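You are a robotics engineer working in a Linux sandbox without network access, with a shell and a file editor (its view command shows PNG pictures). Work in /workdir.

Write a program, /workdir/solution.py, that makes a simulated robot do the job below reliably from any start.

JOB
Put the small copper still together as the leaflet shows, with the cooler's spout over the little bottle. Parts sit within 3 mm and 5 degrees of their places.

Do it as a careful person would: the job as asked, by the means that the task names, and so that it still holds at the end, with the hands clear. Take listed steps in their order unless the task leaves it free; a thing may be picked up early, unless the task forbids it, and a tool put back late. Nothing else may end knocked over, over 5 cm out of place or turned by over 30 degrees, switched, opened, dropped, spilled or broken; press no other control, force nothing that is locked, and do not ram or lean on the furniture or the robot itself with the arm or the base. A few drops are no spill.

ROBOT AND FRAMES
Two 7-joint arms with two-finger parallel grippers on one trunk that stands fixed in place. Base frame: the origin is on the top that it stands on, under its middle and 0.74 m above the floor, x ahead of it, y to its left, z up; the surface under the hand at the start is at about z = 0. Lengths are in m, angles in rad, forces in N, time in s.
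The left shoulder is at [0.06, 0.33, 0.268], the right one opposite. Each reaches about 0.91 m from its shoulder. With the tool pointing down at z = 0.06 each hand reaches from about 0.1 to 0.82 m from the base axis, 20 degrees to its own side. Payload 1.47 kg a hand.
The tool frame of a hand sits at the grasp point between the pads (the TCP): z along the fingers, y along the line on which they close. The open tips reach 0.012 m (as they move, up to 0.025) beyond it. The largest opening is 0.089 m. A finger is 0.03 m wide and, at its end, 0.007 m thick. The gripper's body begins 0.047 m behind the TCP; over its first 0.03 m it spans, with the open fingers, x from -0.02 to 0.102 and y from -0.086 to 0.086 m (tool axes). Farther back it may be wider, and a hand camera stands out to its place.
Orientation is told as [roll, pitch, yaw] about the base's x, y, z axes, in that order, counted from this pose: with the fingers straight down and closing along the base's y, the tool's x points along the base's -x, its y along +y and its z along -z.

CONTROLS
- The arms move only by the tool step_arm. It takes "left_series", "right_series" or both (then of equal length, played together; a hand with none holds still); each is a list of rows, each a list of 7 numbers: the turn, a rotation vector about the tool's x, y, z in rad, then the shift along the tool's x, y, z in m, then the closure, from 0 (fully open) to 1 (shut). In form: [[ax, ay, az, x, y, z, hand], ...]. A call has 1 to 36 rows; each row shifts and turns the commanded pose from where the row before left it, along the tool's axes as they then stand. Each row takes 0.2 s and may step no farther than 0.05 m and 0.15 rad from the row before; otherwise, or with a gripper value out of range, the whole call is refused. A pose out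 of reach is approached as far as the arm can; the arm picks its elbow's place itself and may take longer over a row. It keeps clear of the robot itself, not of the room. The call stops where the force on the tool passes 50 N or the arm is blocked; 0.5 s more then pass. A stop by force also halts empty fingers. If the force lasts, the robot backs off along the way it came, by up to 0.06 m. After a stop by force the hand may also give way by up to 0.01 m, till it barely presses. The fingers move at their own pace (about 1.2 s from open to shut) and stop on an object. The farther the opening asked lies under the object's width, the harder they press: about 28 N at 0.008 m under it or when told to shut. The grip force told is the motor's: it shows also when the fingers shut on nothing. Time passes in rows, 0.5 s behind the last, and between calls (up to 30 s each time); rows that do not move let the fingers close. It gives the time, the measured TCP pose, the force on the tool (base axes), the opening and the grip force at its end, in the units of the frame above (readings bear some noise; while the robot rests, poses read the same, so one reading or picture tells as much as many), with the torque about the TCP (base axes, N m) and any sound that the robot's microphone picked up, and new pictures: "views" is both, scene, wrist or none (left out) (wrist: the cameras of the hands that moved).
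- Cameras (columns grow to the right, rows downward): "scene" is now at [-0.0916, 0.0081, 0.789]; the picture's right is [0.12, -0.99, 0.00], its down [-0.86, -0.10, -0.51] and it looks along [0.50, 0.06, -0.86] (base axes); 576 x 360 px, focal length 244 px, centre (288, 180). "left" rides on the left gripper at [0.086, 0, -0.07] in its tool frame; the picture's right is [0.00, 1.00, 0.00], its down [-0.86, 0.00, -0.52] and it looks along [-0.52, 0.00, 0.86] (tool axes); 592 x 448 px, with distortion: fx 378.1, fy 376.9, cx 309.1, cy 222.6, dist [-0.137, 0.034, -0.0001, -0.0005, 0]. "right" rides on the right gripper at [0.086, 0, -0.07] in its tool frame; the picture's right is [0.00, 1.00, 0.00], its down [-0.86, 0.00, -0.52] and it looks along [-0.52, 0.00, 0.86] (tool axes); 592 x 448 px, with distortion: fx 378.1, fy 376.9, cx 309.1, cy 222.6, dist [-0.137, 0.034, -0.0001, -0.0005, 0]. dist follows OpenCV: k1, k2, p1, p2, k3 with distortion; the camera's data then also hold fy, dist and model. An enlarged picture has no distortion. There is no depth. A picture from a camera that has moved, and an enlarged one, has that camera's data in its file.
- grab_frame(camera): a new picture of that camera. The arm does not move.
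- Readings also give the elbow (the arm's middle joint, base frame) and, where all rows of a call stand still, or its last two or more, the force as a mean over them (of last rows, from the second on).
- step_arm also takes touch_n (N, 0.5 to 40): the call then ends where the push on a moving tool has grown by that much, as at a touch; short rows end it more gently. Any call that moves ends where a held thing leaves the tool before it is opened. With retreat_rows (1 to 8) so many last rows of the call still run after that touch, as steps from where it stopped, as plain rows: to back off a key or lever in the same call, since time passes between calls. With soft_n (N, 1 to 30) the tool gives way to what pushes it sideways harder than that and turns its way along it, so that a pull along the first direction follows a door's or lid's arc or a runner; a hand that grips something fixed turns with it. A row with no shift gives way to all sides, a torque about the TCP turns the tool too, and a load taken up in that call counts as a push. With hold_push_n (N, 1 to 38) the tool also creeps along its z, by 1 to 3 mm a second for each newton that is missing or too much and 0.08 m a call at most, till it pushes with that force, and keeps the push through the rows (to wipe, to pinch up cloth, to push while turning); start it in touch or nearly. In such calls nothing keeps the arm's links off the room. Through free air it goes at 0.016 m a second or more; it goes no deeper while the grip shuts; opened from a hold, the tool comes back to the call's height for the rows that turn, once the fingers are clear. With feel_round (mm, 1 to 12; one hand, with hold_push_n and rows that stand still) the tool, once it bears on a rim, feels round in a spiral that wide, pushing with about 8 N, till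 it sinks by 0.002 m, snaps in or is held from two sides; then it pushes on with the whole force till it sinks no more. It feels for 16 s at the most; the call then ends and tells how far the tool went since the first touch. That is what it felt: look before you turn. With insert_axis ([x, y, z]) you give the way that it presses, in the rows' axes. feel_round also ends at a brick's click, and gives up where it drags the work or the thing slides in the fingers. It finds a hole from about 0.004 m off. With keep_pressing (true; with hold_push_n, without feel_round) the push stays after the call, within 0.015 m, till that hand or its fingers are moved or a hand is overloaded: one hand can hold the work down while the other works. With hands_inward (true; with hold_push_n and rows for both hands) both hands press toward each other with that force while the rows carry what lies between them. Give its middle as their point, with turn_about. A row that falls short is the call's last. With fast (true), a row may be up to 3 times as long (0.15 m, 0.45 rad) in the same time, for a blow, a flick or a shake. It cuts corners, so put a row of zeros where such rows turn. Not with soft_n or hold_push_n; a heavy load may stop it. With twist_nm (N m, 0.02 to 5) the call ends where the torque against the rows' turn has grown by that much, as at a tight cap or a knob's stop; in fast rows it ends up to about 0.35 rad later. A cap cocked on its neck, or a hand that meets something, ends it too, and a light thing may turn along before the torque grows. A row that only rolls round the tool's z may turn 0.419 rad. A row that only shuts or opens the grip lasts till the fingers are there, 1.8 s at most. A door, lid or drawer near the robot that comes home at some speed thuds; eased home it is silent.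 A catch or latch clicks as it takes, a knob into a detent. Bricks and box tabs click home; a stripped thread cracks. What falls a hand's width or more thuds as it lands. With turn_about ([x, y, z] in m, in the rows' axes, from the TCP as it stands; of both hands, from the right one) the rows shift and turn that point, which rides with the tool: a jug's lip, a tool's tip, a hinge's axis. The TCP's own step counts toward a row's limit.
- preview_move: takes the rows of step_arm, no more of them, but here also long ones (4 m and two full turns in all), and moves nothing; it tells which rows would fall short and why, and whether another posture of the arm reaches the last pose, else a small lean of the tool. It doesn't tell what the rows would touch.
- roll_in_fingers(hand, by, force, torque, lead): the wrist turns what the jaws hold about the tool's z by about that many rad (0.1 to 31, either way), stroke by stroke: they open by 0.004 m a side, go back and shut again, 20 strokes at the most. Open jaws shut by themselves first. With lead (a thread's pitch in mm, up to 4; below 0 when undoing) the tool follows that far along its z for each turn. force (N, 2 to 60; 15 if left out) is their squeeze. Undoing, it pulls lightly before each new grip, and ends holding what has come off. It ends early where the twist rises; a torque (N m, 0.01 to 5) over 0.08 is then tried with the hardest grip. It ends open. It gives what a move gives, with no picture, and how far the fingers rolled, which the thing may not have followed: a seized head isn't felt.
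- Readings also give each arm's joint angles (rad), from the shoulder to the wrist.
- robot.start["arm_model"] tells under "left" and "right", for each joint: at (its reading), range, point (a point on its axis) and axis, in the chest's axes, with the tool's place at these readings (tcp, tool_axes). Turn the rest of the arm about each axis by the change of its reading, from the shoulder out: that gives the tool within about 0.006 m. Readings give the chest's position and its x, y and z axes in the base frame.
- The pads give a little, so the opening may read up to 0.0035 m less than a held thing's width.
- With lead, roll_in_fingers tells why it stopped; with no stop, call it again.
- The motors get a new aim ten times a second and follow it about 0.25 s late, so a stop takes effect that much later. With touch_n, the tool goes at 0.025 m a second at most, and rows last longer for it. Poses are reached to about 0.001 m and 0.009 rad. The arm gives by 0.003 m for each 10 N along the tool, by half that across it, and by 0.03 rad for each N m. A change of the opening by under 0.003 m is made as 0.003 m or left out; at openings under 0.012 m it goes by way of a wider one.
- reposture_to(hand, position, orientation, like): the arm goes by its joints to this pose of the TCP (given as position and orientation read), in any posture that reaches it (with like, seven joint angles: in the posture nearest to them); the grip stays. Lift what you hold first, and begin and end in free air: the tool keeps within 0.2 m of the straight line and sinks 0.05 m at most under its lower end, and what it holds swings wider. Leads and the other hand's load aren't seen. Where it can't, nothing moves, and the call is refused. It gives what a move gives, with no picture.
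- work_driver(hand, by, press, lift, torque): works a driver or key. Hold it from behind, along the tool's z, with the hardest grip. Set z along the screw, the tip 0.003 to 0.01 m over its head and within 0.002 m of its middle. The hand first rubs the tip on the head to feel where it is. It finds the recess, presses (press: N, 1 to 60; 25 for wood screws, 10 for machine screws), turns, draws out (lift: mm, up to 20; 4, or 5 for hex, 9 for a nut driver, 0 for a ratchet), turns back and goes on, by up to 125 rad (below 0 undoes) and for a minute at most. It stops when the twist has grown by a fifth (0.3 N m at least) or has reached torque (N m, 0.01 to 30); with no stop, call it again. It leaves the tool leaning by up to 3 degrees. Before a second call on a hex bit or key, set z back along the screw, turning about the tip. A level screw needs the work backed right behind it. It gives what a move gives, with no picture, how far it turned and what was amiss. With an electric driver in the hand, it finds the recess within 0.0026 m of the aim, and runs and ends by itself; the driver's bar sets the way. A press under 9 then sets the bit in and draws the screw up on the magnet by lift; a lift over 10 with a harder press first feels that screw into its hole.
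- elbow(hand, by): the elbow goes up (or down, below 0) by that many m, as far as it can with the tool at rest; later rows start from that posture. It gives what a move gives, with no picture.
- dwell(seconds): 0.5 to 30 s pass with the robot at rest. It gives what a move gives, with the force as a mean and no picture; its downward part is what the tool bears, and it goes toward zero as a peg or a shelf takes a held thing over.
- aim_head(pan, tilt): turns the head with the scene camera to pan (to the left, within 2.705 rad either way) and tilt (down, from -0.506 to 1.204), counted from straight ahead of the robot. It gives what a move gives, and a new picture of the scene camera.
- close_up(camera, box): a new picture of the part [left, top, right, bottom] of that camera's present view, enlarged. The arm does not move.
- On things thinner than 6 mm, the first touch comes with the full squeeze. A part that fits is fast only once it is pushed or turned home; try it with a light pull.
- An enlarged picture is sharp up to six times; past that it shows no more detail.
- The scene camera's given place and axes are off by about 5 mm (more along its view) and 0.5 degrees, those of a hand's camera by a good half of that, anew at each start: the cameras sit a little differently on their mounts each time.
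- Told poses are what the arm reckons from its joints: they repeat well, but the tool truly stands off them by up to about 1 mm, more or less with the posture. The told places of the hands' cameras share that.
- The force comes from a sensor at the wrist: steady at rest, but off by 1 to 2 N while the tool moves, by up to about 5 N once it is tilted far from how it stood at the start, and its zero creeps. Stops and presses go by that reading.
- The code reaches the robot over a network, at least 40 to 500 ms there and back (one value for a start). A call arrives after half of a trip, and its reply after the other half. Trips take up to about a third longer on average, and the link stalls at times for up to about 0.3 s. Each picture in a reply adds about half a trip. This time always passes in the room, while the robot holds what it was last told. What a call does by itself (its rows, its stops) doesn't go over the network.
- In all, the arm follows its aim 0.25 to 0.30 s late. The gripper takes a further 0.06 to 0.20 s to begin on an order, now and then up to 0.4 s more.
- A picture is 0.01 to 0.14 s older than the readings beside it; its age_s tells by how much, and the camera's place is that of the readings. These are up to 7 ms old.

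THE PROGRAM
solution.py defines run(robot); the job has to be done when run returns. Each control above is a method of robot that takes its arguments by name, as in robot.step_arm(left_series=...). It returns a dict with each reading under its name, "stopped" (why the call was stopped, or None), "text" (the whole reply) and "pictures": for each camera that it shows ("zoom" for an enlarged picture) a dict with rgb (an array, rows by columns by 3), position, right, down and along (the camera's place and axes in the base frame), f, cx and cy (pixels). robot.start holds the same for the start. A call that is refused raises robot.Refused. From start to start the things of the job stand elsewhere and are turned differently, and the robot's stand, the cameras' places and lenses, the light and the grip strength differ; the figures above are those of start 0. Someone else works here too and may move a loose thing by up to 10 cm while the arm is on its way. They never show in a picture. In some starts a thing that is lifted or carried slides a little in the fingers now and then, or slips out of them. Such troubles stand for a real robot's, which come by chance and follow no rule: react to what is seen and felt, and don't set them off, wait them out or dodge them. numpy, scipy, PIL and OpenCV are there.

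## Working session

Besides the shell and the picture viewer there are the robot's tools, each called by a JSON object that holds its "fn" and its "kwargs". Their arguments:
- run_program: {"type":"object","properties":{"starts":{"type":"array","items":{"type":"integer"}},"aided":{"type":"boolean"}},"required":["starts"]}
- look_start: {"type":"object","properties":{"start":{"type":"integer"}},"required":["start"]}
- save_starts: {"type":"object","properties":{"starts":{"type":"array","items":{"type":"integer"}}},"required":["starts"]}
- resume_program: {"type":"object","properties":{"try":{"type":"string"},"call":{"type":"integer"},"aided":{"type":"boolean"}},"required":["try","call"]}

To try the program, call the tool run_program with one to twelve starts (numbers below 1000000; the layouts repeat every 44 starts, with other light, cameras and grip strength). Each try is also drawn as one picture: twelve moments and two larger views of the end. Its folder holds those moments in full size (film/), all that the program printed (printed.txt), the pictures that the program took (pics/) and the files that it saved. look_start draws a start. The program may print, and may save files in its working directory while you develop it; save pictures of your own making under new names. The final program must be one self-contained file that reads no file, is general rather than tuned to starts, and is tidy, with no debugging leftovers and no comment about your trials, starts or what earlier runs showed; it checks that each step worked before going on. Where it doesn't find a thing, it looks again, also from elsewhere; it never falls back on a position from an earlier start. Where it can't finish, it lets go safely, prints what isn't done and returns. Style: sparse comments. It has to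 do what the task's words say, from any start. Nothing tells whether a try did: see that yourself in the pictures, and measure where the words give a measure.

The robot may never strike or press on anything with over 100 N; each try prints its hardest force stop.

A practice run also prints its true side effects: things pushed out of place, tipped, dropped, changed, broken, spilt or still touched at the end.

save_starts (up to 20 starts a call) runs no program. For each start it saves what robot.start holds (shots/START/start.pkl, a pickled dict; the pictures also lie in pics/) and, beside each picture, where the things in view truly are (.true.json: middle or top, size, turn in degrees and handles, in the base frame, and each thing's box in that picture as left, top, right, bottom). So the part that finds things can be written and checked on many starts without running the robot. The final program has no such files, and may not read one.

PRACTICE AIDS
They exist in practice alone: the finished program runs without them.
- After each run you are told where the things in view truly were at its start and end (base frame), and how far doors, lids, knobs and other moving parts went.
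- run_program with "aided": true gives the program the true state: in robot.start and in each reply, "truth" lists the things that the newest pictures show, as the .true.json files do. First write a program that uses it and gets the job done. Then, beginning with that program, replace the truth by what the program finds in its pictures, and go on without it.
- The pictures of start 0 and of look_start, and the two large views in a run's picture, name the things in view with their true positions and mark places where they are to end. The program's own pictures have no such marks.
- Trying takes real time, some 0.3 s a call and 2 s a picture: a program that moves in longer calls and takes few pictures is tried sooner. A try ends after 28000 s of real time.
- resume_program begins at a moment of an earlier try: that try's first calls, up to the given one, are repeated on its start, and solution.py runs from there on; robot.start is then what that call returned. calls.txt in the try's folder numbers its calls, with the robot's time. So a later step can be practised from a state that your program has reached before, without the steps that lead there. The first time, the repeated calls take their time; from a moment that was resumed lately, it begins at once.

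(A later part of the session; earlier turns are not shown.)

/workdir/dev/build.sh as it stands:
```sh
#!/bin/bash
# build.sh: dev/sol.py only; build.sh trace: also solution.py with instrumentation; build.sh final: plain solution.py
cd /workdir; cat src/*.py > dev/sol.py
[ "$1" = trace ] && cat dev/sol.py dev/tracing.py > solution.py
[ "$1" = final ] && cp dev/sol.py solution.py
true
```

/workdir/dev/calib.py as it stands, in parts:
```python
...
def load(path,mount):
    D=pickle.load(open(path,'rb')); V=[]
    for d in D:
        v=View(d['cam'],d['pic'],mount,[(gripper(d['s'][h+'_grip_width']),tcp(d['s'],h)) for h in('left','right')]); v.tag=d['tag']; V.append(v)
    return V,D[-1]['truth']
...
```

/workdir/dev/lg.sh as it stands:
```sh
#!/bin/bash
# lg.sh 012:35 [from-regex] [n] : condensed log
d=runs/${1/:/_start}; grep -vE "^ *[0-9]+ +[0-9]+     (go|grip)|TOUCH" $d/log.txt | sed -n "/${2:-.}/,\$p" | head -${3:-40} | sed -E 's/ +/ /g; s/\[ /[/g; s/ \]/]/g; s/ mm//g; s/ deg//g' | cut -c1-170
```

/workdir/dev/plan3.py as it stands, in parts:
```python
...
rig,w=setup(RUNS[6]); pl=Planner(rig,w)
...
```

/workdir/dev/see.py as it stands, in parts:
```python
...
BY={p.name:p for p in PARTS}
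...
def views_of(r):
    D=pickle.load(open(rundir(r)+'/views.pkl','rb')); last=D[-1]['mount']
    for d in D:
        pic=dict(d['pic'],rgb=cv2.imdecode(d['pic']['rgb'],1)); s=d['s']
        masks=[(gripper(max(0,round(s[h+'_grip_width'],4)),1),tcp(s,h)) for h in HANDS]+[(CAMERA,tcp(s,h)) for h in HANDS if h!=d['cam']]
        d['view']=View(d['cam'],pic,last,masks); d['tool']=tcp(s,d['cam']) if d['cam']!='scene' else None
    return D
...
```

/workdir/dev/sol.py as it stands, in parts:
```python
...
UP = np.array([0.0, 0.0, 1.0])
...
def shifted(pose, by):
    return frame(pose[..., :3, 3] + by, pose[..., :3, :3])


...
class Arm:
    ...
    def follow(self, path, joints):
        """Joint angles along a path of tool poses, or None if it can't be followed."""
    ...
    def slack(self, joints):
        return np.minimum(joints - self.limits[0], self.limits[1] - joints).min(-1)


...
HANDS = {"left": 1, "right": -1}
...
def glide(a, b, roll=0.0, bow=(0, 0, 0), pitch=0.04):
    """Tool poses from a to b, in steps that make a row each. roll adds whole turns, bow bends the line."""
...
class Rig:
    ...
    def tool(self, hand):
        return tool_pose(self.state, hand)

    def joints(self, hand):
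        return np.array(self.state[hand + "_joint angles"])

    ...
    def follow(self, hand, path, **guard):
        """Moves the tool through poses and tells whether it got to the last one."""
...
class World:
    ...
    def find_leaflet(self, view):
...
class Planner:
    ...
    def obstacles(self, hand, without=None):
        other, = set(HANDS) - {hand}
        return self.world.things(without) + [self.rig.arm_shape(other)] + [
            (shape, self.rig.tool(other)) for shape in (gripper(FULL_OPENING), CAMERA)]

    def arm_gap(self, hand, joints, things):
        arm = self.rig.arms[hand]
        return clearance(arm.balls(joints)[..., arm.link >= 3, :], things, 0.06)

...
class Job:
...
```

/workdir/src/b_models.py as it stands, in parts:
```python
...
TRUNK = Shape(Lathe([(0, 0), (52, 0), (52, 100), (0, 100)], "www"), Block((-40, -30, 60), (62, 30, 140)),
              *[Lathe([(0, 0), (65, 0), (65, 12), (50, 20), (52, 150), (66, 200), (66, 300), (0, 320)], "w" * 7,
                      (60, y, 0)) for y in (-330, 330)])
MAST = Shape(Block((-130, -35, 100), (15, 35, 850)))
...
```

```bash
cd /workdir && bash dev/lg.sh 013:8 . 70
```

```text
 182 22 calibrate True 9 (304.5 64.9 -0.1) tilt 0.0 to 0 left [-0.2 0.7 -4.7] [-0.3 0. -0.1] right [0.4 -0.6 -3.9] [0.1 0.1 -0.1] scene [0.5 4.7 -5.2] [0.4 0.2 0.2]
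 185 22 search ['bottle', 'drum', 'boiler', 'column', 'cooler', 'head', 'burner'] views [0, 1, 2, 3, 4, 5, 6, 7, 8]
 214 22 found bottle (167.6 -177.2 0.1) tilt 0.7 to -109 score 0.82 |err [-0.5 -0.5 0.1] tilt 0 yaw -109.0
 214 22 found drum (161.2 376.1 0.3) tilt 1.8 to -171 score 0.99 |err [0.3 -0. -0.1] tilt 0 yaw 84.0
 214 22 found boiler (353.0 283.2 13.4) tilt 0.5 to -17 score 0.94 |err [-0.6 0.1 1.2] tilt 0 yaw 100.0
 214 22 found column (326.4 382.0 11.7) tilt 3.7 to 86 score 0.87 |err [-0.5 -0.3 -0.4] tilt 0 yaw -115.0
 214 22 found cooler (279.6 -250.4 11.1) tilt 0.7 to -94 score 0.86 |err [0.3 -1.1 -0.9] tilt 0 yaw -90.0
 214 22 found head (430.7 101.6 12.6) tilt 0.3 to 69 score 0.86 |err [-0.2 -0.2 0.6] tilt 0 yaw -121.0
 214 22 found burner (250.6 -105.7 12.1) tilt 0.5 to 126 score 0.82 |err [-0.5 -0.5 -0.2] tilt 0 yaw -169.0
 245 23 stock pipe 0.95 cool 0.98 bott 0.98 head 1.03 colu 1.09 boil 1.12 drum 1.00 burn 1.16 | undone 8
 252 23 PLAN burner 7s l w10 c2.2 pick (250 -105 64) lean 1 to 126 cam -3 place (309 125 70) lean 0 to -180 cam 0
 265 26 refine #10 burner sup 0.42 0.51 (250.1 -105.3 12.3) tilt 0.2 to 52 moved [-0.5 0.3 0.2] [0.3 0.4 -0.] |err [-0.9 -0.2 -0.] tilt 0 yaw -169.0
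 319 35 REPOSTURE left
 328 37 refine #11 burner sup 0.43 0.55 (249.6 -106.2 11.4) tilt 0.1 to 119 moved [-0.1 -0.1 -1.7] [0. -0.2 0.] |err [-1.4 -0.2 -0.9] tilt 0 yaw -164.0
 328 37 PUT burner NOT SEATED [-59.4 -231. -6.5] [-0.1 -0.1 -3.2]
 330 38 stock pipe 0.96 cool 0.96 bott 0.98 head 1.01 colu 1.11 boil 1.11 drum 1.00 burn 1.16 | undone 8
 336 38 PLAN burner 6s l w10 c2.2 pick (250 -106 64) lean 0 to 119 cam -3 place (309 125 70) lean 0 to -180 cam 0
 347 41 refine #14 burner sup 0.43 0.53 (249.7 -106.3 11.8) tilt 0.3 to 41 moved [0.1 -0.1 0.4] [-0.1 0.3 -0.] |err [-1.2 -0.2 -0.5] tilt 0 yaw -164.0
 403 50 REPOSTURE left
 412 52 refine #15 burner sup 0.42 0.56 (248.5 -106.1 11.5) tilt 0.1 to 135 moved [-1.7 -0.1 -9.5] [0.2 -0.2 0.] |err [-0.5 -0.1 -0.8] tilt 0 yaw -162.0
 412 52 PUT burner NOT SEATED lost
 486 71 search ['burner'] views [17, 18, 19, 20, 21, 22, 23, 24, 25]
 491 71 found burner (249.0 -106.4 12.2) tilt 0.6 to 125 score 0.82 |err [-0.1 -0.2 -0.1] tilt 0 yaw -162.0
 491 71 stock pipe 0.95 cool 0.96 bott 1.00 head 1.01 colu 1.10 boil 1.11 drum 1.00 | undone 8
 500 71 PLAN burner 9s l w10 c2.2 pick (249 -106 65) lean 1 to 125 cam -1 place (309 125 70) lean 0 to -180 cam 0
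 510 74 refine #26 burner sup 0.42 0.54 (248.6 -106.3 11.8) tilt 0.3 to 68 moved [-0.4 0.1 -0.4] [0.2 0.4 -0.] |err [-0.4 -0.2 -0.5] tilt 0 yaw -162.0
 543 80 REPOSTURE left
 622 100 search ['burner'] views [27, 28, 29, 30, 31, 32, 33, 34, 35]
 629 100 found burner (232.3 -174.7 12.3) tilt 0.1 to -21 score 0.84 |err [-0.6 0.3 -0.] tilt 0 yaw -161.0
 629 100 stock pipe 0.97 cool 0.96 bott 0.99 head 1.02 colu 1.10 boil 1.12 drum 1.00 burn 0.02 | undone 8
 648 100 PLAN burner 18s l w10 c2.5 pick (232 -175 65) lean 0 to -21 cam -3 place (309 125 70) lean 0 to -180 cam 0
 660 103 refine #36 burner sup 0.41 0.46 (231.7 -175.1 11.7) tilt 0.5 to 22 moved [-0.6 -0.3 -0.5] [-0.2 0.4 0.] |err [-1.1 0. -0.6] tilt 0 yaw -161.0
 714 112 REPOSTURE left
 721 114 refine #37 burner sup 0.39 0.57 (231.6 -175.4 11.1) tilt 0.1 to 162 moved [-0.9 0.1 -5.7] [0.3 -0.4 0.] |err [-1.4 -0.4 -1.2] tilt 0 yaw -161.0
 721 114 PUT burner NOT SEATED [-77.4 -300.2 -6.8] [-0. -0.1 -3.6]
 723 115 stock pipe 0.95 cool 0.96 bott 1.01 head 1.01 colu 1.10 boil 1.12 drum 1.00 burn 1.05 | undone 8
 723 115 end t 394.6
```

```bash
cd /workdir && bash dev/lg.sh 013:38 "PLAN boiler" 40; echo; bash dev/lg.sh 013:5 "PLAN bottle" 40
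```

```text
 482 59 PLAN boiler 6s r w53 c1.5 pick (244 202 96) lean 0 to 52 cam 44 place (309 75 153) lean 0 to -180 cam 45
 496 62 refine #20 boiler sup 0.56 0.52 (244.2 201.6 12.5) tilt 0.3 to 92 moved [-0. -0.4 -0.6] [-0.1 -0.1 0.] |err [-0.8 -0.2 0.3] tilt 0 yaw -156.0
 562 71 REPOSTURE right
 570 73 refine #21 boiler sup 0.53 0.47 (243.8 202.7 12.8) tilt 0.3 to 169 moved [1.3 1.4 -0.3] [0.2 -0.3 0.] |err [-0.4 -0.3 0.6] tilt 0 yaw -156.0
 570 73 PUT boiler NOT SEATED [-65.2 127.7 -57.3] [-0. -0.2 -0.7]
 572 74 stock pipe 1.06 cool 0.93 bott 1.27 head 1.02 colu 1.10 boil 1.18 drum 1.24 | undone 6
 577 74 PLAN boiler 5s r w53 c1.5 pick (243 203 96) lean 0 to 169 cam -16 place (309 75 153) lean 0 to -180 cam -15
 590 77 refine #24 boiler sup 0.56 0.52 (243.3 202.6 12.8) tilt 0.2 to -27 moved [-0.5 -0. 0.] [0.1 0.4 0.] |err [-0.6 -0.4 0.6] tilt 0 yaw -156.0
 651 86 REPOSTURE right
 660 88 refine #25 boiler sup 0.55 0.46 (242.5 202.2 12.7) tilt 0.1 to -34 moved [-2.4 0.1 -0.4] [-0.1 -0.1 0.] |err [-1.4 0.2 0.5] tilt 0 yaw -156.0
 660 88 PUT boiler NOT SEATED [-66.5 127.3 -57.3] [0.1 0.1 -0.7]
 663 89 stock pipe 1.06 cool 0.93 bott 1.28 head 1.02 colu 1.10 boil 1.15 drum 1.23 | undone 6
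 667 89 PLAN boiler 4s r w53 c1.5 pick (243 202 96) lean 0 to -34 cam -31 place (309 75 153) lean 0 to -180 cam -30
 678 92 refine #28 boiler sup 0.55 0.54 (242.4 202.2 12.4) tilt 0.2 to -6 moved [-0.1 0. -0.3] [-0. 0.2 0.] |err [-1.4 0.2 0.2] tilt 0 yaw -156.0
 736 101 REPOSTURE right
 746 103 refine #29 boiler sup 0.52 0.48 (242.4 202.9 12.4) tilt 0.1 to -27 moved [-0.5 -0.3 -2.1] [-0.1 -0.2 0.] |err [-0.5 -0.1 0.2] tilt 0 yaw -156.0
 746 103 PUT boiler NOT SEATED [-66.6 128. -57.6] [0. 0.1 -0.9]
 748 104 stock pipe 1.06 cool 0.93 bott 1.28 head 1.03 colu 1.10 boil 1.17 drum 1.23 | undone 6
 753 104 PLAN boiler 5s r w53 c1.5 pick (243 203 96) lean 0 to -27 cam -31 place (309 75 153) lean 0 to -180 cam -30
 764 107 refine #32 boiler sup 0.55 0.53 (242.2 202.9 12.6) tilt 0.3 to 0 moved [-0.2 -0.1 0.2] [-0. 0.3 0.] |err [-0.6 -0.1 0.4] tilt 0 yaw -156.0
 835 116 REPOSTURE right
 844 118 refine #33 boiler sup 0.52 0.48 (240.9 201.6 12.4) tilt 0.1 to -39 moved [0.4 -0.4 -0.2] [0.1 -0.3 -0.] |err [-1. 0.5 0.2] tilt 0 yaw -156.0
 844 118 PUT boiler NOT SEATED [-68.1 126.6 -57.6] [0.1 0.1 -0.6]
 846 119 stock pipe 1.07 cool 0.93 bott 1.28 head 1.03 colu 1.11 boil 1.17 drum 1.23 | undone 6
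 846 119 end t 396.7

 706 113 PLAN bottle 10s l w28 c2.2 pick (175 -221 48) lean 14 to 76 cam 78 place (265 -6 71) lean 15 to -150 cam -150
 719 116 refine #35 bottle sup 0.51 0.58 (175.1 -223.4 -1.5) tilt 1.1 to -74 moved [0.7 -0.5 -2.] [0.4 0.1 -0.] |err [-0.8 -1. -1.5] tilt 0 yaw -70.0
 777 125 REPOSTURE left
 787 127 refine #36 bottle sup 0.43 0.53 (174.1 -224.2 -1.4) tilt 1.9 to -39 moved [-2.1 -1.1 0.5] [0.2 1.2 0.] |err [-1.2 -0.8 -1.4] tilt 0 yaw -70.0
 787 127 PUT bottle NOT SEATED [-93.4 -219.3 -25.5] [1.2 1.4 2.7]
 789 128 stock pipe 0.99 cool 1.02 bott 0.93 head 0.85 | undone 3
 796 128 PLAN bottle 7s l w16 c2.2 pick (176 -226 71) lean 2 to -39 cam -42 place (267 -5 96) lean 0 to -180 cam -0
 808 131 refine #39 bottle sup 0.48 0.53 (174.4 -223.4 -0.1) tilt 0.6 to 47 moved [0.4 0.8 1.3] [-1.6 -1. 0.] |err [-1.4 0.8 -0.1] tilt 0 yaw -70.0
 829 137 gauge #40 bottle sup 0.29 in tool [-0.7 0. -0.] [0.1 -0.9 0.] |err [-2.6 0.6 -0.3] tilt 0 yaw -28.0
 838 139 gauge #41 bottle sup 0.49 in tool [1.7 -0.2 -0.8] [0.2 0.1 0.] |err [-1.1 0.1 0.4] tilt 0 yaw -70.0
 850 142 lower True [-0.3 -0.5 0.9] [0.2 -0.3 -0.] F [0.3 0. 0.8]
 869 147 refine #42 bottle sup 0.25 0.58 (172.1 -223.2 1.0) tilt 0.2 to -172 moved [-2.3 0.5 0.2] [0.3 -0.4 0.] |err [-3. 0.8 1.] tilt 0 yaw -70.0
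 869 147 PUT bottle NOT SEATED lost
 941 166 search ['bottle'] views [44, 45, 46, 47, 48, 49, 50, 51, 52]
 945 166 found bottle (173.2 -223.5 0.9) tilt 0.5 to -87 score 0.78 |err [-1.8 0.2 0.9] tilt 0 yaw -70.0
 945 166 stock pipe 0.99 cool 1.01 head 0.85 | undone 3
 955 166 PLAN bottle 10s l w28 c2.1 pick (175 -222 48) lean 15 to 41 cam 43 place (265 -6 71) lean 15 to -150 cam -150
 967 169 refine #53 bottle sup 0.53 0.58 (172.9 -224.1 -0.7) tilt 0.6 to 6 moved [-0.3 -0.6 -1.6] [-0.6 0.5 0.] |err [-1.8 -0.1 -0.7] tilt 0 yaw -70.0
1022 178 REPOSTURE left
1029 180 refine #54 bottle sup 0.52 0.57 (171.9 -223.5 -1.1) tilt 0.5 to -84 moved [-0.8 0.3 -0.2] [0.6 -0.6 -0.] |err [-2. -0.7 -1.1] tilt 0 yaw -70.0
1029 180 PUT bottle NOT SEATED [-95.5 -218.5 -25.2] [0.5 0.1 -2.5]
1031 181 stock pipe 1.00 cool 1.01 bott 0.93 head 0.86 | undone 3
1039 181 PLAN bottle 8s l w28 c2.2 pick (175 -221 51) lean 15 to 41 cam 43 place (264 -7 76) lean 15 to -150 cam -150
1048 184 refine #57 bottle sup 0.55 0.60 (171.8 -223.8 -0.7) tilt 0.6 to 9 moved [-0.1 -0.3 0.4] [-0.6 0.5 0.] |err [-1.9 -0.7 -0.7] tilt 0 yaw -70.0
1099 193 REPOSTURE left
1107 195 refine #58 bottle sup 0.54 0.58 (171.3 -223.1 -1.3) tilt 0.3 to -73 moved [-0.5 1. -0.9] [0.6 -0.4 -0.] |err [-1.7 -0.2 -1.3] tilt 0 yaw -70.0
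1107 195 PUT bottle NOT SEATED [-96.2 -218.1 -25.4] [0.3 0.1 -2.7]
1108 196 stock pipe 1.01 cool 1.01 bott 0.93 head 0.85 | undone 3
1108 196 end t 547.5
```

```bash
cd /workdir && cat dev/lf.sh; sed -n '/PLAN burner/,$p' runs/013_start8/log.txt | head -22 | cut -c1-230; echo; sed -n '/PLAN boiler/,$p' runs/013_start38/log.txt | head -22 | cut -c1-230
```

```text
#!/bin/bash
d=runs/${1/:/_start}; sed -n "/${2:-.}/,\$p" $d/log.txt| head -${3:-40} | sed -E 's/ +/ /g; s/\[ /[/g; s/ \]/]/g; s/ mm//g; s/ deg//g' | cut -c1-170
 252  23 PLAN burner 7s l w10 c2.2 pick (250 -105 64) lean 1 to 126 cam -3 place (309 125 70) lean 0 to -180 cam 0
 254  24     grip l 30 ->29.7 F [ 0.  -0.1 -0.3]
 262  25     go l 24  (250 -105 139) lean 1 to 126 cam -3 off [-0.4 -0.2 -0.3] mm [-0.2  0.1 -0. ] deg F [-0.1  0.  -0.4] w29.7 
 265  26   refine #10 burner sup 0.42 0.51 (250.1 -105.3 12.3) tilt 0.2 to 52 moved [-0.5  0.3  0.2] mm [ 0.3  0.4 -0. ] deg  |err [-0.9 -0.2 -0. ] tilt 0 yaw -169.0
 267  27     go l 1  (250 -105 130) lean 0 to 52 cam -3 off [-1.  -0.8  0.8] mm [ 0.1  0.1 -0. ] deg F [ 0.1  0.1 -0.4] w29.7 
 271  28     go l 2 {'touch_n': 5} (250 -105 65) lean 0 to 52 cam -3 off [-0.1 -0.5  0. ] mm [ 0.1  0.1 -0. ] deg F [-0.2  0.  -0.3] w29.7 
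 274  29     grip l 0 ->9.5 F [0.7 0.2 1.5]
 277  30     go l 1  (250 -105 95) lean 0 to 52 cam -3 off [-1.  -0.9  0. ] mm [ 0.1 -0.  -0. ] deg F [-0.2 -0.3 -0.9] w9.5 
 290  31       STOP step_arm stopped in row 12 (left hand): TOUCH
 290  31     go l 32 {'touch_n': 4} (250 -105 0) lean 0 to 52 cam -3 off [-0.4 -0.8 65.5] mm [ 0.1 -0.  -0. ] deg F [0.  0.  0.1] w9.5 SHORT
 294  32     grip l 30 ->29.7 F [-0.1  0.1 -0.3]
 298  33     go l 2 {'touch_n': 12} (250 -106 140) lean 0 to 42 cam -3 off [ 0.  -0.3  0.5] mm [-0.1  0.   0. ] deg F [-0.1  0.2 -0.5] w29.7 
 319  35     go l 7 {'touch_n': 8} (250 -106 420) lean 0 to 42 cam -3 off [-0.3  0.8  0.9] mm [-0.1  0.   0.1] deg F [ 0.1 -0.1 -0.2] w29.7 
 319  35     REPOSTURE left
 328  37   refine #11 burner sup 0.43 0.55 (249.6 -106.2 11.4) tilt 0.1 to 119 moved [-0.1 -0.1 -1.7] mm [ 0.  -0.2  0. ] deg  |err [-1.4 -0.2 -0.9] tilt 0 yaw -164.0
 328  37 PUT burner NOT SEATED [ -59.4 -231.    -6.5] mm [-0.1 -0.1 -3.2] deg
 330  38 stock pipe 0.96 cool 0.96 bott 0.98 head 1.01 colu 1.11 boil 1.11 drum 1.00 burn 1.16 | undone 8
 336  38 PLAN burner 6s l w10 c2.2 pick (250 -106 64) lean 0 to 119 cam -3 place (309 125 70) lean 0 to -180 cam 0
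 338  39     grip l 30 ->29.7 F [ 0.   0.1 -0.2]
 345  40     go l 24  (249 -106 139) lean 0 to 119 cam -3 off [0.7 0.9 0. ] mm [-0.2  0.1  0.1] deg F [-0.2  0.4 -0.4] w29.7 
 347  41   refine #14 burner sup 0.43 0.53 (249.7 -106.3 11.8) tilt 0.3 to 41 moved [ 0.1 -0.1  0.4] mm [-0.1  0.3 -0. ] deg  |err [-1.2 -0.2 -0.5] tilt 0 yaw -164.0
 348  42     go l 1  (250 -106 129) lean 0 to 41 cam -3 off [ 0.6  0.4 -0. ] mm [-0.1 -0.2  0.1] deg F [-0.1  0.1 -0.3] w29.7 

 482  59 PLAN boiler 6s r w53 c1.5 pick (244 202 96) lean 0 to 52 cam 44 place (309 75 153) lean 0 to -180 cam 45
 484  60     grip r 73 ->72.8 F [-0.1  0.1 -0.2]
 492  61     go r 25  (245 202 171) lean 0 to 52 cam 44 off [-1.7 -0.2  0.2] mm [-0.2 -0.1  0.2] deg F [0. 0. 0.] w72.8 
 496  62   refine #20 boiler sup 0.56 0.52 (244.2 201.6 12.5) tilt 0.3 to 92 moved [-0.  -0.4 -0.6] mm [-0.1 -0.1  0. ] deg  |err [-0.8 -0.2  0.3] tilt 0 yaw -156.0
 498  63     go r 1  (244 202 161) lean 0 to 92 cam 44 off [-1.9 -1.  -0. ] mm [0.1 0.1 0.2] deg F [-0.3  0.1  0. ] w72.8 
 503  64     go r 2 {'touch_n': 5} (244 202 96) lean 0 to 92 cam 44 off [-1.5 -0.9 -0.4] mm [-0.1  0.1  0.2] deg F [-0.2 -0.1  0.2] w72.8 
 508  65     grip r 0 ->52.0 F [ 0.4 -0.4  0.2]
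 512  66     go r 1  (244 202 126) lean 0 to 92 cam 44 off [-1.8 -0.9  0.3] mm [-0.  -0.   0.2] deg F [-0.3  0.  -2. ] w52.0 
 532  67       STOP step_arm stopped in row 12 (right hand): TOUCH
 532  67     go r 42 {'touch_n': 4} (244 202 0) lean 0 to 92 cam 44 off [-1.7 -0.4 96.2] mm [0.1 0.1 0.2] deg F [-0.2  0.2 -1.9] w52.0 SHORT
 536  68     grip r 73 ->72.8 F [-0.3  0.1  0. ]
 541  69     go r 2 {'touch_n': 12} (243 202 171) lean 0 to 78 cam 44 off [-0.5 -0.3  0.5] mm [0. 0. 0.] deg F [-0.3  0.  -0.1] w72.8 
 562  71     go r 7 {'touch_n': 8} (243 202 420) lean 0 to 78 cam 44 off [-0.2  0.2 -0.1] mm [0. 0. 0.] deg F [-0.4 -0.2  0.2] w72.8 
 562  71     REPOSTURE right
 570  73   refine #21 boiler sup 0.53 0.47 (243.8 202.7 12.8) tilt 0.3 to 169 moved [ 1.3  1.4 -0.3] mm [ 0.2 -0.3  0. ] deg  |err [-0.4 -0.3  0.6] tilt 0 yaw -156.0
 570  73 PUT boiler NOT SEATED [-65.2 127.7 -57.3] mm [-0.  -0.2 -0.7] deg
 572  74 stock pipe 1.06 cool 0.93 bott 1.27 head 1.02 colu 1.10 boil 1.18 drum 1.24 | undone 6
 577  74 PLAN boiler 5s r w53 c1.5 pick (243 203 96) lean 0 to 169 cam -16 place (309 75 153) lean 0 to -180 cam -15
 579  75     grip r 73 ->72.8 F [-0.4  0.2  0.1]
 587  76     go r 25  (243 203 171) lean 0 to 169 cam -16 off [ 1.9 -0.6 -2.9] mm [-0.4  0.1  0.1] deg F [-0.5  0.2  0.1] w72.8 
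 590  77   refine #24 boiler sup 0.56 0.52 (243.3 202.6 12.8) tilt 0.2 to -27 moved [-0.5 -0.   0. ] mm [0.1 0.4 0. ] deg  |err [-0.6 -0.4  0.6] tilt 0 yaw -156.0
 592  78     go r 1  (244 202 161) lean 0 to -27 cam -16 off [ 2.  -1.4 -2.1] mm [-0.5  0.  -0.1] deg F [-0.3  0.5  0.2] w72.8 
```

```bash
cd /workdir && cat dev/calib.py | head -40; cat dev/plan3.py; bash dev/build.sh; cat > dev/state.py <<'E'
import sys; sys.path.insert(0,'dev')
from see import *
import time
class Fake:
    class Refused(Exception): pass
    def __init__(s,start): s.start=start
    def preview_move(s,**k): return dict(text='every row is in reach')
def job_at(r,n):
    D=views_of(r); d=D[n]; st=int(r.split(':')[1])%44
    start=pickle.load(open('/workdir/shots/%d/start.pkl'%(st if st<40 else 0),'rb'))
    job=Job(Fake(start)); job.rig.state.update(d['s']); job.rig.aim={h:job.rig.tool(h) for h in HANDS}; job.rig.mount.update(D[-1]['mount'])
    w=job.world; w.stand=d['stand']; w.poses={BY[k]:v for k,v in d['poses'].items()}; w.find_leaflet(D[0]['view'])
    return job,D
E
cat > /tmp/t.py <<'E'
import sys; sys.path.insert(0,'dev')
from state import *
np.set_printoptions(precision=2,suppress=True)
for r,n,h in (('013:8',10,'left'),('013:38',20,'right'),('013:5',35,'left')):
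    job,D=job_at(r,n); rig=job.rig; arm=rig.arms[h]; j=rig.joints(h)
    print(r,j,arm.slack(j),rig.state[h+'_elbow']); print(arm.limits)
    things=job.planner.obstacles(h)
    for t in things: 
        g=job.planner.arm_gap(h,j[None],[t])
        if g<0.03: print('  gap',g,t[0] is TRUNK,t[0] is MAST)
    tr=arm.follow(glide(rig.aim[h],shifted(rig.aim[h],0.2*UP)),j); print(tr, job.planner.arm_gap(h,tr,things))
E
python3 /tmp/t.py
```

```text
import sys,pickle,time,copy; sys.path.insert(0,'dev')
from sol import *
import sol
from mont import mont
def tcp(s,h): return frame(s[h+'_position'],Rotation.from_euler('xyz',s[h+'_orientation']).as_matrix()@DOWNWARD)
def load(path,mount):
    D=pickle.load(open(path,'rb')); V=[]
    for d in D:
        v=View(d['cam'],d['pic'],mount,[(gripper(d['s'][h+'_grip_width']),tcp(d['s'],h)) for h in('left','right')]); v.tag=d['tag']; V.append(v)
    return V,D[-1]['truth']
def draw(v,items,others=(),scale=1):
    im=v.rgb[:,:,::-1].astype(np.uint8).copy()
    if scale!=1: im=cv2.resize(im,None,fx=scale,fy=scale,interpolation=cv2.INTER_CUBIC)
    for sh,pose in items:
        p,_=visible_edges(v,sh,pose,[o for o in list(items)+list(others) if o[0] is not sh],300)
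        for u in (v.project(apply(pose,p))+0.5)*scale-0.5: cv2.circle(im,tuple(int(x) for x in u*16),int(12*min(scale,1.5)),(0,255,0),-1,cv2.LINE_AA,4)
    return im
def calib(V,S0,shapes):
    cams=['left','right','scene']
    def sights(x):
        m={c:nudge(x[4+6*i:]) for i,c in enumerate(cams)}
        P=S0@frame(x[:3],rot(UP*x[3])); out=[]
        for v in V:
            w=copy.copy(v); w.mount=m
            for sh in shapes: out.append((w,sh,P,[(o,P) for o in (sol.STAND,sol.HOLDER) if o is not sh]))
        return out
    sp=np.array([2*MM,2*MM,.3*MM,.005]+([2*MM]*3+[.004]*3)*2+[4*MM]*3+[.007]*3)
    pr=np.array([.05,.05,.3*MM,.1]+([3*MM]*3+[.006]*3)*2+[6*MM]*3+[.01]*3)
    x,s=align(sights,sp,[.012,.006,.003,.0015,.001],pr)
    for i,c in enumerate(cams): V[0].mount[c]=nudge(x[4+6*i:])
    return S0@frame(x[:3],rot(UP*x[3])),x,s
if __name__=='__main__':
    np.set_printoptions(precision=2,suppress=True,linewidth=150)
    for st in (0,19,34):
        mount={c:np.eye(4) for c in('left','right','scene')}
        V,T=load(f'runs/009_start{st}/data.pkl',mount)
        S0=frame(np.array(T['still stand']['centre'])*[1,1,0])
        t=time.time(); P,x,s=calib(V,S0,[STAND,BOARD]); print(st,time.time()-t,s,x[:4]*1e3,'\n',x[4:].reshape(3,6)*1e3)
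    mont([draw(V[i],[(STAND,P),(BOARD,P),(HOLDER,P)]) for i in (1,5,7,10,13,16)],3,'/tmp/a.png',592)
from plan1 import *
rig,w=setup(RUNS[6]); pl=Planner(rig,w)
for p in PARTS[:5]: w.poses[p]=w.seat(p)
p=BOTTLE; held,widths,costs=grasps(p); spots=pl.free_spots(p,10); print(spots*1e3); print(w.poses[p][:3,2],w.poses[p][:3,3])
lying=rested(p.shape,shifted(frame(axes=rot([0,np.pi/2,0]))@frame(-p.shape.middle),[.35,.3,0])[None],w.ground)[0]
for i in range(len(held)):
    g=held[i,0]; sl=np.degrees(np.arctan2(-g[0,2],-g[2,2]))
    if not 25<abs(sl)<85: continue
    out=[]
    for hand in HANDS:
        th=pl.obstacles(hand,p)
        def n(P):
            T=(P@held[i]).reshape(-1,4,4); T=T[np.isfinite(lean_cost(T))]
            c=pl.strain(hand,T,np.full(len(T),widths[i,0]),th) if len(T) else np.array([np.inf]); return '%d:%.1f'%(np.isfinite(c).sum(),c.min())
        out+=[hand[0],n(w.poses[p]),n(lying),n(w.seat(p)),n(frame(spots)[:,None])]
    print('%4.0f w%.0f'%(sl,widths[i,0]*1e3),(g[:3,3]*1e3).round(),'c%.1f'%costs[i,0],*out)
013:8 [-0.66 -0.89  1.58  2.1   0.96  1.24  0.43] 1.06305 [-0.0881, 0.1489, 0.4528]
[[-3.05 -2.02 -3.05 -0.05 -3.05 -1.66 -3.05]
 [ 3.05  2.06  3.05  3.16  3.05  3.11  3.05]]
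  gap [-0.06] False True
[[-0.63 -0.85  1.51  2.06  0.9   1.29  0.47]
 [-0.61 -0.81  1.45  2.01  0.83  1.34  0.5 ]
 [-0.6  -0.77  1.4   1.96  0.77  1.4   0.53]
 [-0.59 -0.73  1.36  1.89  0.72  1.46  0.56]
 [-0.59 -0.68  1.33  1.81  0.67  1.53  0.59]
 [-0.6  -0.64  1.32  1.71  0.62  1.59  0.63]] [-0.06 -0.05 -0.04 -0.03 -0.02 -0.02]
013:38 [-0.91 -0.93  1.73  1.67  0.93  1.39 -0.1 ] 1.0945799999999997 [-0.0461, -0.109, 0.4361]
[[-3.05 -2.02 -3.05 -0.05 -3.05 -1.66 -3.05]
 [ 3.05  2.06  3.05  3.16  3.05  3.11  3.05]]
  gap [-0.07] False True
[[-0.91 -0.91  1.68  1.62  0.91  1.46 -0.08]
 [-0.92 -0.89  1.64  1.55  0.88  1.53 -0.07]
 [-0.94 -0.87  1.61  1.47  0.86  1.61 -0.05]
 [-0.98 -0.85  1.58  1.38  0.85  1.69 -0.03]
 [-1.04 -0.83  1.57  1.26  0.85  1.78 -0.01]
 [-1.12 -0.82  1.57  1.12  0.87  1.88  0.02]] [-0.06 -0.06 -0.06 -0.05 -0.04 -0.03]
013:5 [-0.68 -0.75  1.83  2.04  1.12  0.97  1.95] 1.1083300000000003 [-0.071, 0.159, 0.4729]
[[-3.05 -2.02 -3.05 -0.05 -3.05 -1.66 -3.05]
 [ 3.05  2.06  3.05  3.16  3.05  3.11  3.05]]
  gap [-0.07] False True
[[-0.63 -0.74  1.73  2.01  1.07  1.04  1.98]
 [-0.59 -0.72  1.65  1.98  1.02  1.11  2.02]
 [-0.56 -0.71  1.58  1.93  0.98  1.18  2.05]
 [-0.55 -0.69  1.52  1.88  0.93  1.24  2.09]
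 [-0.54 -0.67  1.48  1.81  0.89  1.31  2.12]
 [-0.55 -0.65  1.45  1.73  0.85  1.38  2.16]] [-0.07 -0.06 -0.05 -0.05 -0.04 -0.04]
```

```bash
cd /workdir && ls runs/013_start38 runs/013_start38/film | head -40; cat runs/013_start38/calls.txt | sed -n 58,66p | cut -c1-200
```

```text
runs/013_start38:
calls.txt
film
film.png
log.txt
pics
printed.txt
solution.py
views.pkl

runs/013_start38/film:
00_0s.png
01_12s.png
02_36s.png
03_52s.png
04_98s.png
05_124s.png
06_149s.png
07_188s.png
08_236s.png
09_286s.png
10_355s.png
11_398s.png
58 146.8 s preview_move
59 147.5 s preview_move
60 149.4 s step_arm
61 154.6 s step_arm
62 155.0 s close_up
63 156.5 s step_arm
64 160.1 s step_arm
65 162.4 s step_arm
66 163.6 s step_arm
```

View /workdir/runs/013_start38/film.png

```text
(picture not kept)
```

```bash
cd /workdir && grep -E "PLAN|PUT|search|stock|REPOS|refused|NOTE|STOP" runs/013_start14/log.txt | grep -v TOUCH | sed -E 's/ +/ /g; s/\[ /[/g; s/ \]/]/g; s/ mm//g; s/ deg//g' | cut -c1-150
```

```text
 194 22 search ['bottle', 'drum', 'boiler', 'column', 'cooler', 'head', 'burner'] views [0, 1, 2, 3, 4, 5, 6, 7, 8]
 246 23 stock pipe 0.97 cool 0.89 bott 1.05 head 0.96 colu 1.17 boil 0.88 drum 1.00 burn 1.14 | undone 8
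 260 23 PLAN burner 14s r w10 c3.0 pick (249 274 65) lean 1 to -142 cam -164 place (309 125 70) lean 0 to -180 cam -165
 288 27 REPOSTURE right
 374 47 search ['burner'] views [11, 12, 13, 14, 15, 16, 17, 18, 19]
 380 47 stock pipe 0.97 cool 0.89 bott 1.03 head 0.95 colu 1.16 boil 0.87 drum 1.00 | undone 8
 403 47 PLAN burner 23s r w10 c3.0 pick (249 274 64) lean 2 to -135 cam 75 place (309 125 70) lean 0 to -180 cam 75
 487 69 PUT burner seated [-0.5 -0.4 0.1] [-0.5 -0.3 0.2]
 490 70 stock pipe 0.96 cool 0.88 bott 1.05 head 0.96 colu 1.14 boil 0.89 drum 1.00 burn 1.12 | undone 7
 499 70 PLAN drum 10s l w58 c3.1 pick (178 425 53) lean 29 to 70 cam 34 place (312 128 71) lean 30 to 60 cam 60
 583 92 PUT drum seated [-0.5 -0.8 -0.5] [0.4 0.3 149.8]
 585 93 stock pipe 0.97 cool 0.87 bott 1.02 head 0.94 colu 1.14 boil 0.87 drum 1.19 | undone 6
 588 93 PLAN boiler 3s l w53 c1.7 pick (476 203 89) lean 13 to -32 cam -153 place (308 119 153) lean 15 to -105 cam -105
 649 110 PUT boiler seated [0.4 -1.9 -0.] [-0.1 -0.4 44.9]
 651 111 stock pipe 0.97 cool 0.88 bott 1.04 head 0.98 colu 1.17 boil 1.16 | undone 5
 655 111 PLAN column 4s l w53 c1.2 pick (348 379 60) lean 2 to 83 cam 10 place (309 125 190) lean 0 to -180 cam 15
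 717 128 PUT column NOT SEATED [-0.4 -3.1 -0.9] [-0.3 -0.4 0.3]
 719 129 stock pipe 0.96 cool 0.87 bott 1.04 head 0.94 colu 0.92 boil 1.08 | undone 5
 722 129 PLAN column 3s l w53 c0.8 pick (309 122 189) lean 1 to 138 cam 15 place (309 125 190) lean 0 to -180 cam 15
 782 146 PUT column seated [-1.9 -1.9 -0.7] [-0.3 -0.3 -0.4]
 784 147 stock pipe 0.96 cool 0.88 bott 1.04 head 0.94 colu 0.90 | undone 4
 788 147 PLAN head 4s l w18 c1.0 pick (429 105 95) lean 1 to 17 cam 13 place (309 125 265) lean 0 to -180 cam 15
 809 155 STOP step_arm stopped in row 1 (left hand): the held thing left the tool
 825 160 PUT head NOT SEATED lost
 891 179 search ['head'] views [50, 51, 52, 53, 54, 55, 56, 57, 58]
 896 179 stock pipe 0.96 cool 0.87 bott 1.03 colu 0.91 | undone 4
 903 179 PLAN head 7s l w18 c1.0 pick (433 104 95) lean 1 to 48 cam -142 place (309 125 265) lean 0 to -180 cam -135
 956 196 PUT head seated [-1.6 -1.8 -1.5] [-0.2 -0. 0.1]
 958 197 stock pipe 0.97 cool 0.86 bott 1.03 head 1.05 | undone 3
 965 197 PLAN bottle 7s l w28 c2.4 pick (173 -221 48) lean 15 to 46 cam -134 place (265 -5 71) lean 15 to 180 cam -0
1026 214 PUT bottle seated [-0.3 0.6 -0.8] [-0.4 0.2 134.7]
1027 215 stock pipe 0.95 cool 0.90 bott 1.25 head 1.03 | undone 2
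1036 215 PLAN cooler 9s l w54 c1.6 pick (279 -246 69) lean 15 to 92 cam -91 place (327 0 181) lean 15 to 90 cam -90
1100 232 PUT cooler seated [-1.1 0.3 -0.9] [-0.4 0.7 1.8]
1102 233 stock pipe 0.94 cool 0.95 bott 1.22 head 1.04 | undone 1
1107 233 PLAN pipe 5s r w18 c1.3 pick (390 -185 112) lean 0 to 119 cam 90 place (318 60 303) lean 0 to 126 cam 98
1164 250 PUT pipe seated [-1.4 0.3 -1.6] [-0.4 0.5 0.3]
1165 251 stock pipe 0.93 cool 0.95 bott 1.22 head 1.06 | undone 0
```

```bash
cd /workdir && grep -E "PLAN|PUT|search|REPOS|refused|NOTE|STOP" runs/013_start19/log.txt | grep -v TOUCH | sed -E 's/ +/ /g; s/\[ /[/g; s/ \]/]/g; s/ mm//g; s/ deg//g' | cut -c1-150; bash dev/lg.sh 013:0 "PLAN cooler" 40
```

```text
 125 22 search ['bottle', 'drum', 'boiler', 'column', 'cooler', 'head', 'burner'] views [0, 1, 2, 3, 4, 5, 6, 7, 8]
 329 23 preview refused right (205 262 110) lean 30 to -120 cam -120
 336 23 PLAN burner 41s r w35 c4.0 pick (175 236 42) lean 19 to -102 cam -30 place (167 203 33) lean 30 to 15 cam 15 STAGING
 401 37 PUT burner NOT SEATED [-127.3 117.3 -11.4] [1.3 -29.2 -6.4]
 434 38 PLAN burner 31s l w35 c6.0 pick (176 235 37) lean 26 to -70 cam 153 place (238 313 42) lean 45 to 45 cam -135 STAGING
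 499 55 PUT burner NOT SEATED [-81.1 180.2 -6.1] [0.1 -0.1 74.9]
 511 56 PLAN burner 10s r w10 c3.2 pick (228 302 66) lean 15 to -105 cam 75 place (309 122 72) lean 15 to -105 cam 75
 582 73 PUT burner seated [-0.9 0.5 1.] [-0.3 -0.1 75.3]
 593 74 PLAN drum 9s l w58 c1.9 pick (230 447 51) lean 30 to 57 cam 0 place (313 123 69) lean 15 to -30 cam -30
 660 91 PUT drum seated [0.4 0.3 0.3] [0.4 -0. -59.7]
 665 92 PLAN boiler 3s l w53 c1.2 pick (360 266 96) lean 0 to -9 cam 14 place (310 125 153) lean 0 to -180 cam 15
 728 109 PUT boiler seated [0.6 -0.4 1.] [-0.1 -0.2 -0.]
 732 110 PLAN column 3s l w53 c0.9 pick (395 396 60) lean 2 to 67 cam 12 place (310 125 190) lean 0 to -180 cam 15
 796 127 PUT column seated [-0.5 0.2 0.3] [0. -0.2 0.]
 860 128 PLAN head 62s l w58 c2.7 pick (128 2 40) lean 17 to 38 cam 3 place (304 461 42) lean 17 to -7 cam -42 STAGING
 921 145 PUT head NOT SEATED [9.1 322. -154.] [-15.6 -94. -46.2]
 927 146 PLAN head 5s l w18 c4.0 pick (257 500 36) lean 62 to 135 cam -23 place (315 134 263) lean 30 to 60 cam 60
 995 163 PUT head seated [-0.9 -1. -0.3] [-0.4 -0.2 29.9]
1005 164 PLAN bottle 9s l w28 c2.0 pick (166 -188 49) lean 15 to 58 cam -123 place (266 -5 71) lean 15 to 180 cam -0
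1065 181 PUT bottle seated [-0.1 -1.1 1.7] [0.3 0.5 120.]
1077 182 PLAN cooler 10s l w54 c1.6 pick (280 -244 71) lean 14 to 91 cam -89 place (327 0 181) lean 15 to 90 cam -90
1138 199 PUT cooler seated [0.5 0.8 0.5] [-0.2 -0.2 0.5]
1143 200 PLAN pipe 4s r w18 c1.3 pick (390 -185 112) lean 0 to 119 cam 90 place (318 60 303) lean 0 to 126 cam 98
1202 217 PUT pipe seated [-0.1 1. -0.3] [-0.4 -0.1 0.1]
1212 221 PLAN cooler 8s r w54 c1.4 pick (330 -301 73) lean 1 to -65 cam -179 place (377 -56 183) lean 0 to -180 cam -180
1219 224 refine #67 cooler sup 0.44 0.52 (330.2 -300.2 13.0) tilt 0.1 to -89 moved [0.5 0.1 1.4] [-0.3 -0.2 -1.3] |err [0.9 -0.4 1.] tilt 0 yaw -90.0
1241 230 gauge #68 cooler sup 0.46 in tool [-1.2 -0.4 1.] [-0. 1.4 0.1] |err [2.7 -0. -0.5] tilt 0 yaw -90.0
1241 230 seat [1.3 0.1 0.] [0. 0. 0.]
1253 233 lower True [-0.6 -0.1 -1.] [0.2 -0.1 -0.1] F [-0.1 1.2 -0.9]
1268 238 refine #69 cooler sup 0.43 0.58 (377.1 -55.1 118.2) tilt 0.9 to -22 moved [-0.3 0.2 -2.8] [0.2 0.9 0.] |err [2.5 -0.4 -3.6] tilt 0 yaw -90.0
1268 238 PUT cooler NOT SEATED [0.5 0.5 -3.8] [0.3 0.8 -0.1]
1270 239 stock pipe 0.87 cool 1.00 bott 0.88 head 0.91 | undone 2
1272 239 PLAN cooler 2s r w54 c0.8 pick (378 -55 179) lean 1 to -22 cam 165 place (377 -56 183) lean 0 to -180 cam 165
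1280 242 refine #72 cooler sup 0.47 0.62 (377.2 -54.8 119.5) tilt 0.5 to -51 moved [0. 0.4 1.3] [0.1 -0.5 1.1] |err [2.1 -0.4 -2.4] tilt 0 yaw -90.0
1296 248 gauge #73 cooler sup 0.48 in tool [0.6 -0.5 -0.4] [0.2 0.9 0.5] |err [2. -1.1 -0.7] tilt 1 yaw -91.0
1296 248 seat [1.2 0. 0.] [0. 0. 0.]
1307 251 lower True [1. 0.4 -1.] [-0.1 -0.1 0.1] F [0.1 1.3 -1.]
1323 256 refine #74 cooler sup 0.46 0.62 (378.8 -56.3 118.1) tilt 0.8 to 29 moved [-0. -1. -2.8] [-0.3 0.8 -1.4] |err [2.1 -0.6 -3.7] tilt 0 yaw -91.0
1323 256 PUT cooler NOT SEATED [2.2 -0.7 -3.8] [-0.4 0.7 -1.2]
1324 257 stock pipe 0.85 cool 1.02 bott 0.89 head 0.90 | undone 2
1326 257 PLAN cooler 2s r w54 c0.8 pick (380 -56 179) lean 1 to 29 cam 179 place (377 -56 183) lean 0 to -180 cam -180
1333 260 refine #77 cooler sup 0.47 0.60 (378.3 -54.8 120.1) tilt 0.2 to -16 moved [-0.5 1.5 2.] [0.5 -0.5 0.8] |err [1.2 0.2 -1.8] tilt 0 yaw -91.0
1347 266 gauge #78 cooler sup 0.45 in tool [0.3 -0.2 -0.2] [-0.3 1.4 0.6] |err [2.8 0.1 -0.4] tilt 0 yaw -91.0
1347 266 seat [1.2 0.1 0.] [0. 0. 0.]
1357 269 lower True [0.3 -0.3 -1.1] [-0.2 -0. -0.2] F [-0.1 1.3 -1.3]
1370 274 refine #79 cooler sup 0.41 0.61 (378.6 -56.6 117.0) tilt 0.9 to 23 moved [0.5 -0.5 -3.9] [-0.1 0.9 0.] |err [3.1 -1.3 -4.8] tilt 0 yaw -90.0
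1370 274 PUT cooler NOT SEATED [2. -1. -5.] [-0.4 0.9 -0.2]
1372 275 stock pipe 0.87 cool 0.99 bott 0.88 head 0.90 | undone 2
1374 275 PLAN cooler 3s r w54 c0.8 pick (380 -56 178) lean 1 to 23 cam 180 place (377 -56 183) lean 0 to -180 cam -180
1383 278 refine #82 cooler sup 0.48 0.60 (377.5 -55.6 120.2) tilt 0.7 to 12 moved [-1.1 1. 3.2] [0.2 -0.2 0.2] |err [1.8 -0.5 -1.6] tilt 0 yaw -90.0
1399 284 gauge #83 cooler sup 0.47 in tool [-0. -0.4 -0.5] [0.1 0.4 0.2] |err [2.1 -0.4 -1.2] tilt 1 yaw -91.0
1400 284 seat [1.3 0.2 0.] [0. 0. 0.]
1412 287 lower True [0.4 0.5 -0.8] [0. 0.2 0.] F [0.1 1.3 -1.4]
1428 292 refine #84 cooler sup 0.40 0.61 (379.1 -55.1 116.7) tilt 1.0 to -4 moved [0.9 -0.2 -4.5] [0.1 0.8 0.5] |err [3.6 -0.3 -5.1] tilt 0 yaw -90.0
1428 292 PUT cooler NOT SEATED [2.5 0.5 -5.3] [0.1 0.9 0.5]
1430 293 stock pipe 0.86 cool 1.03 bott 0.89 head 0.91 | undone 2
1430 293 end t 705.3
```

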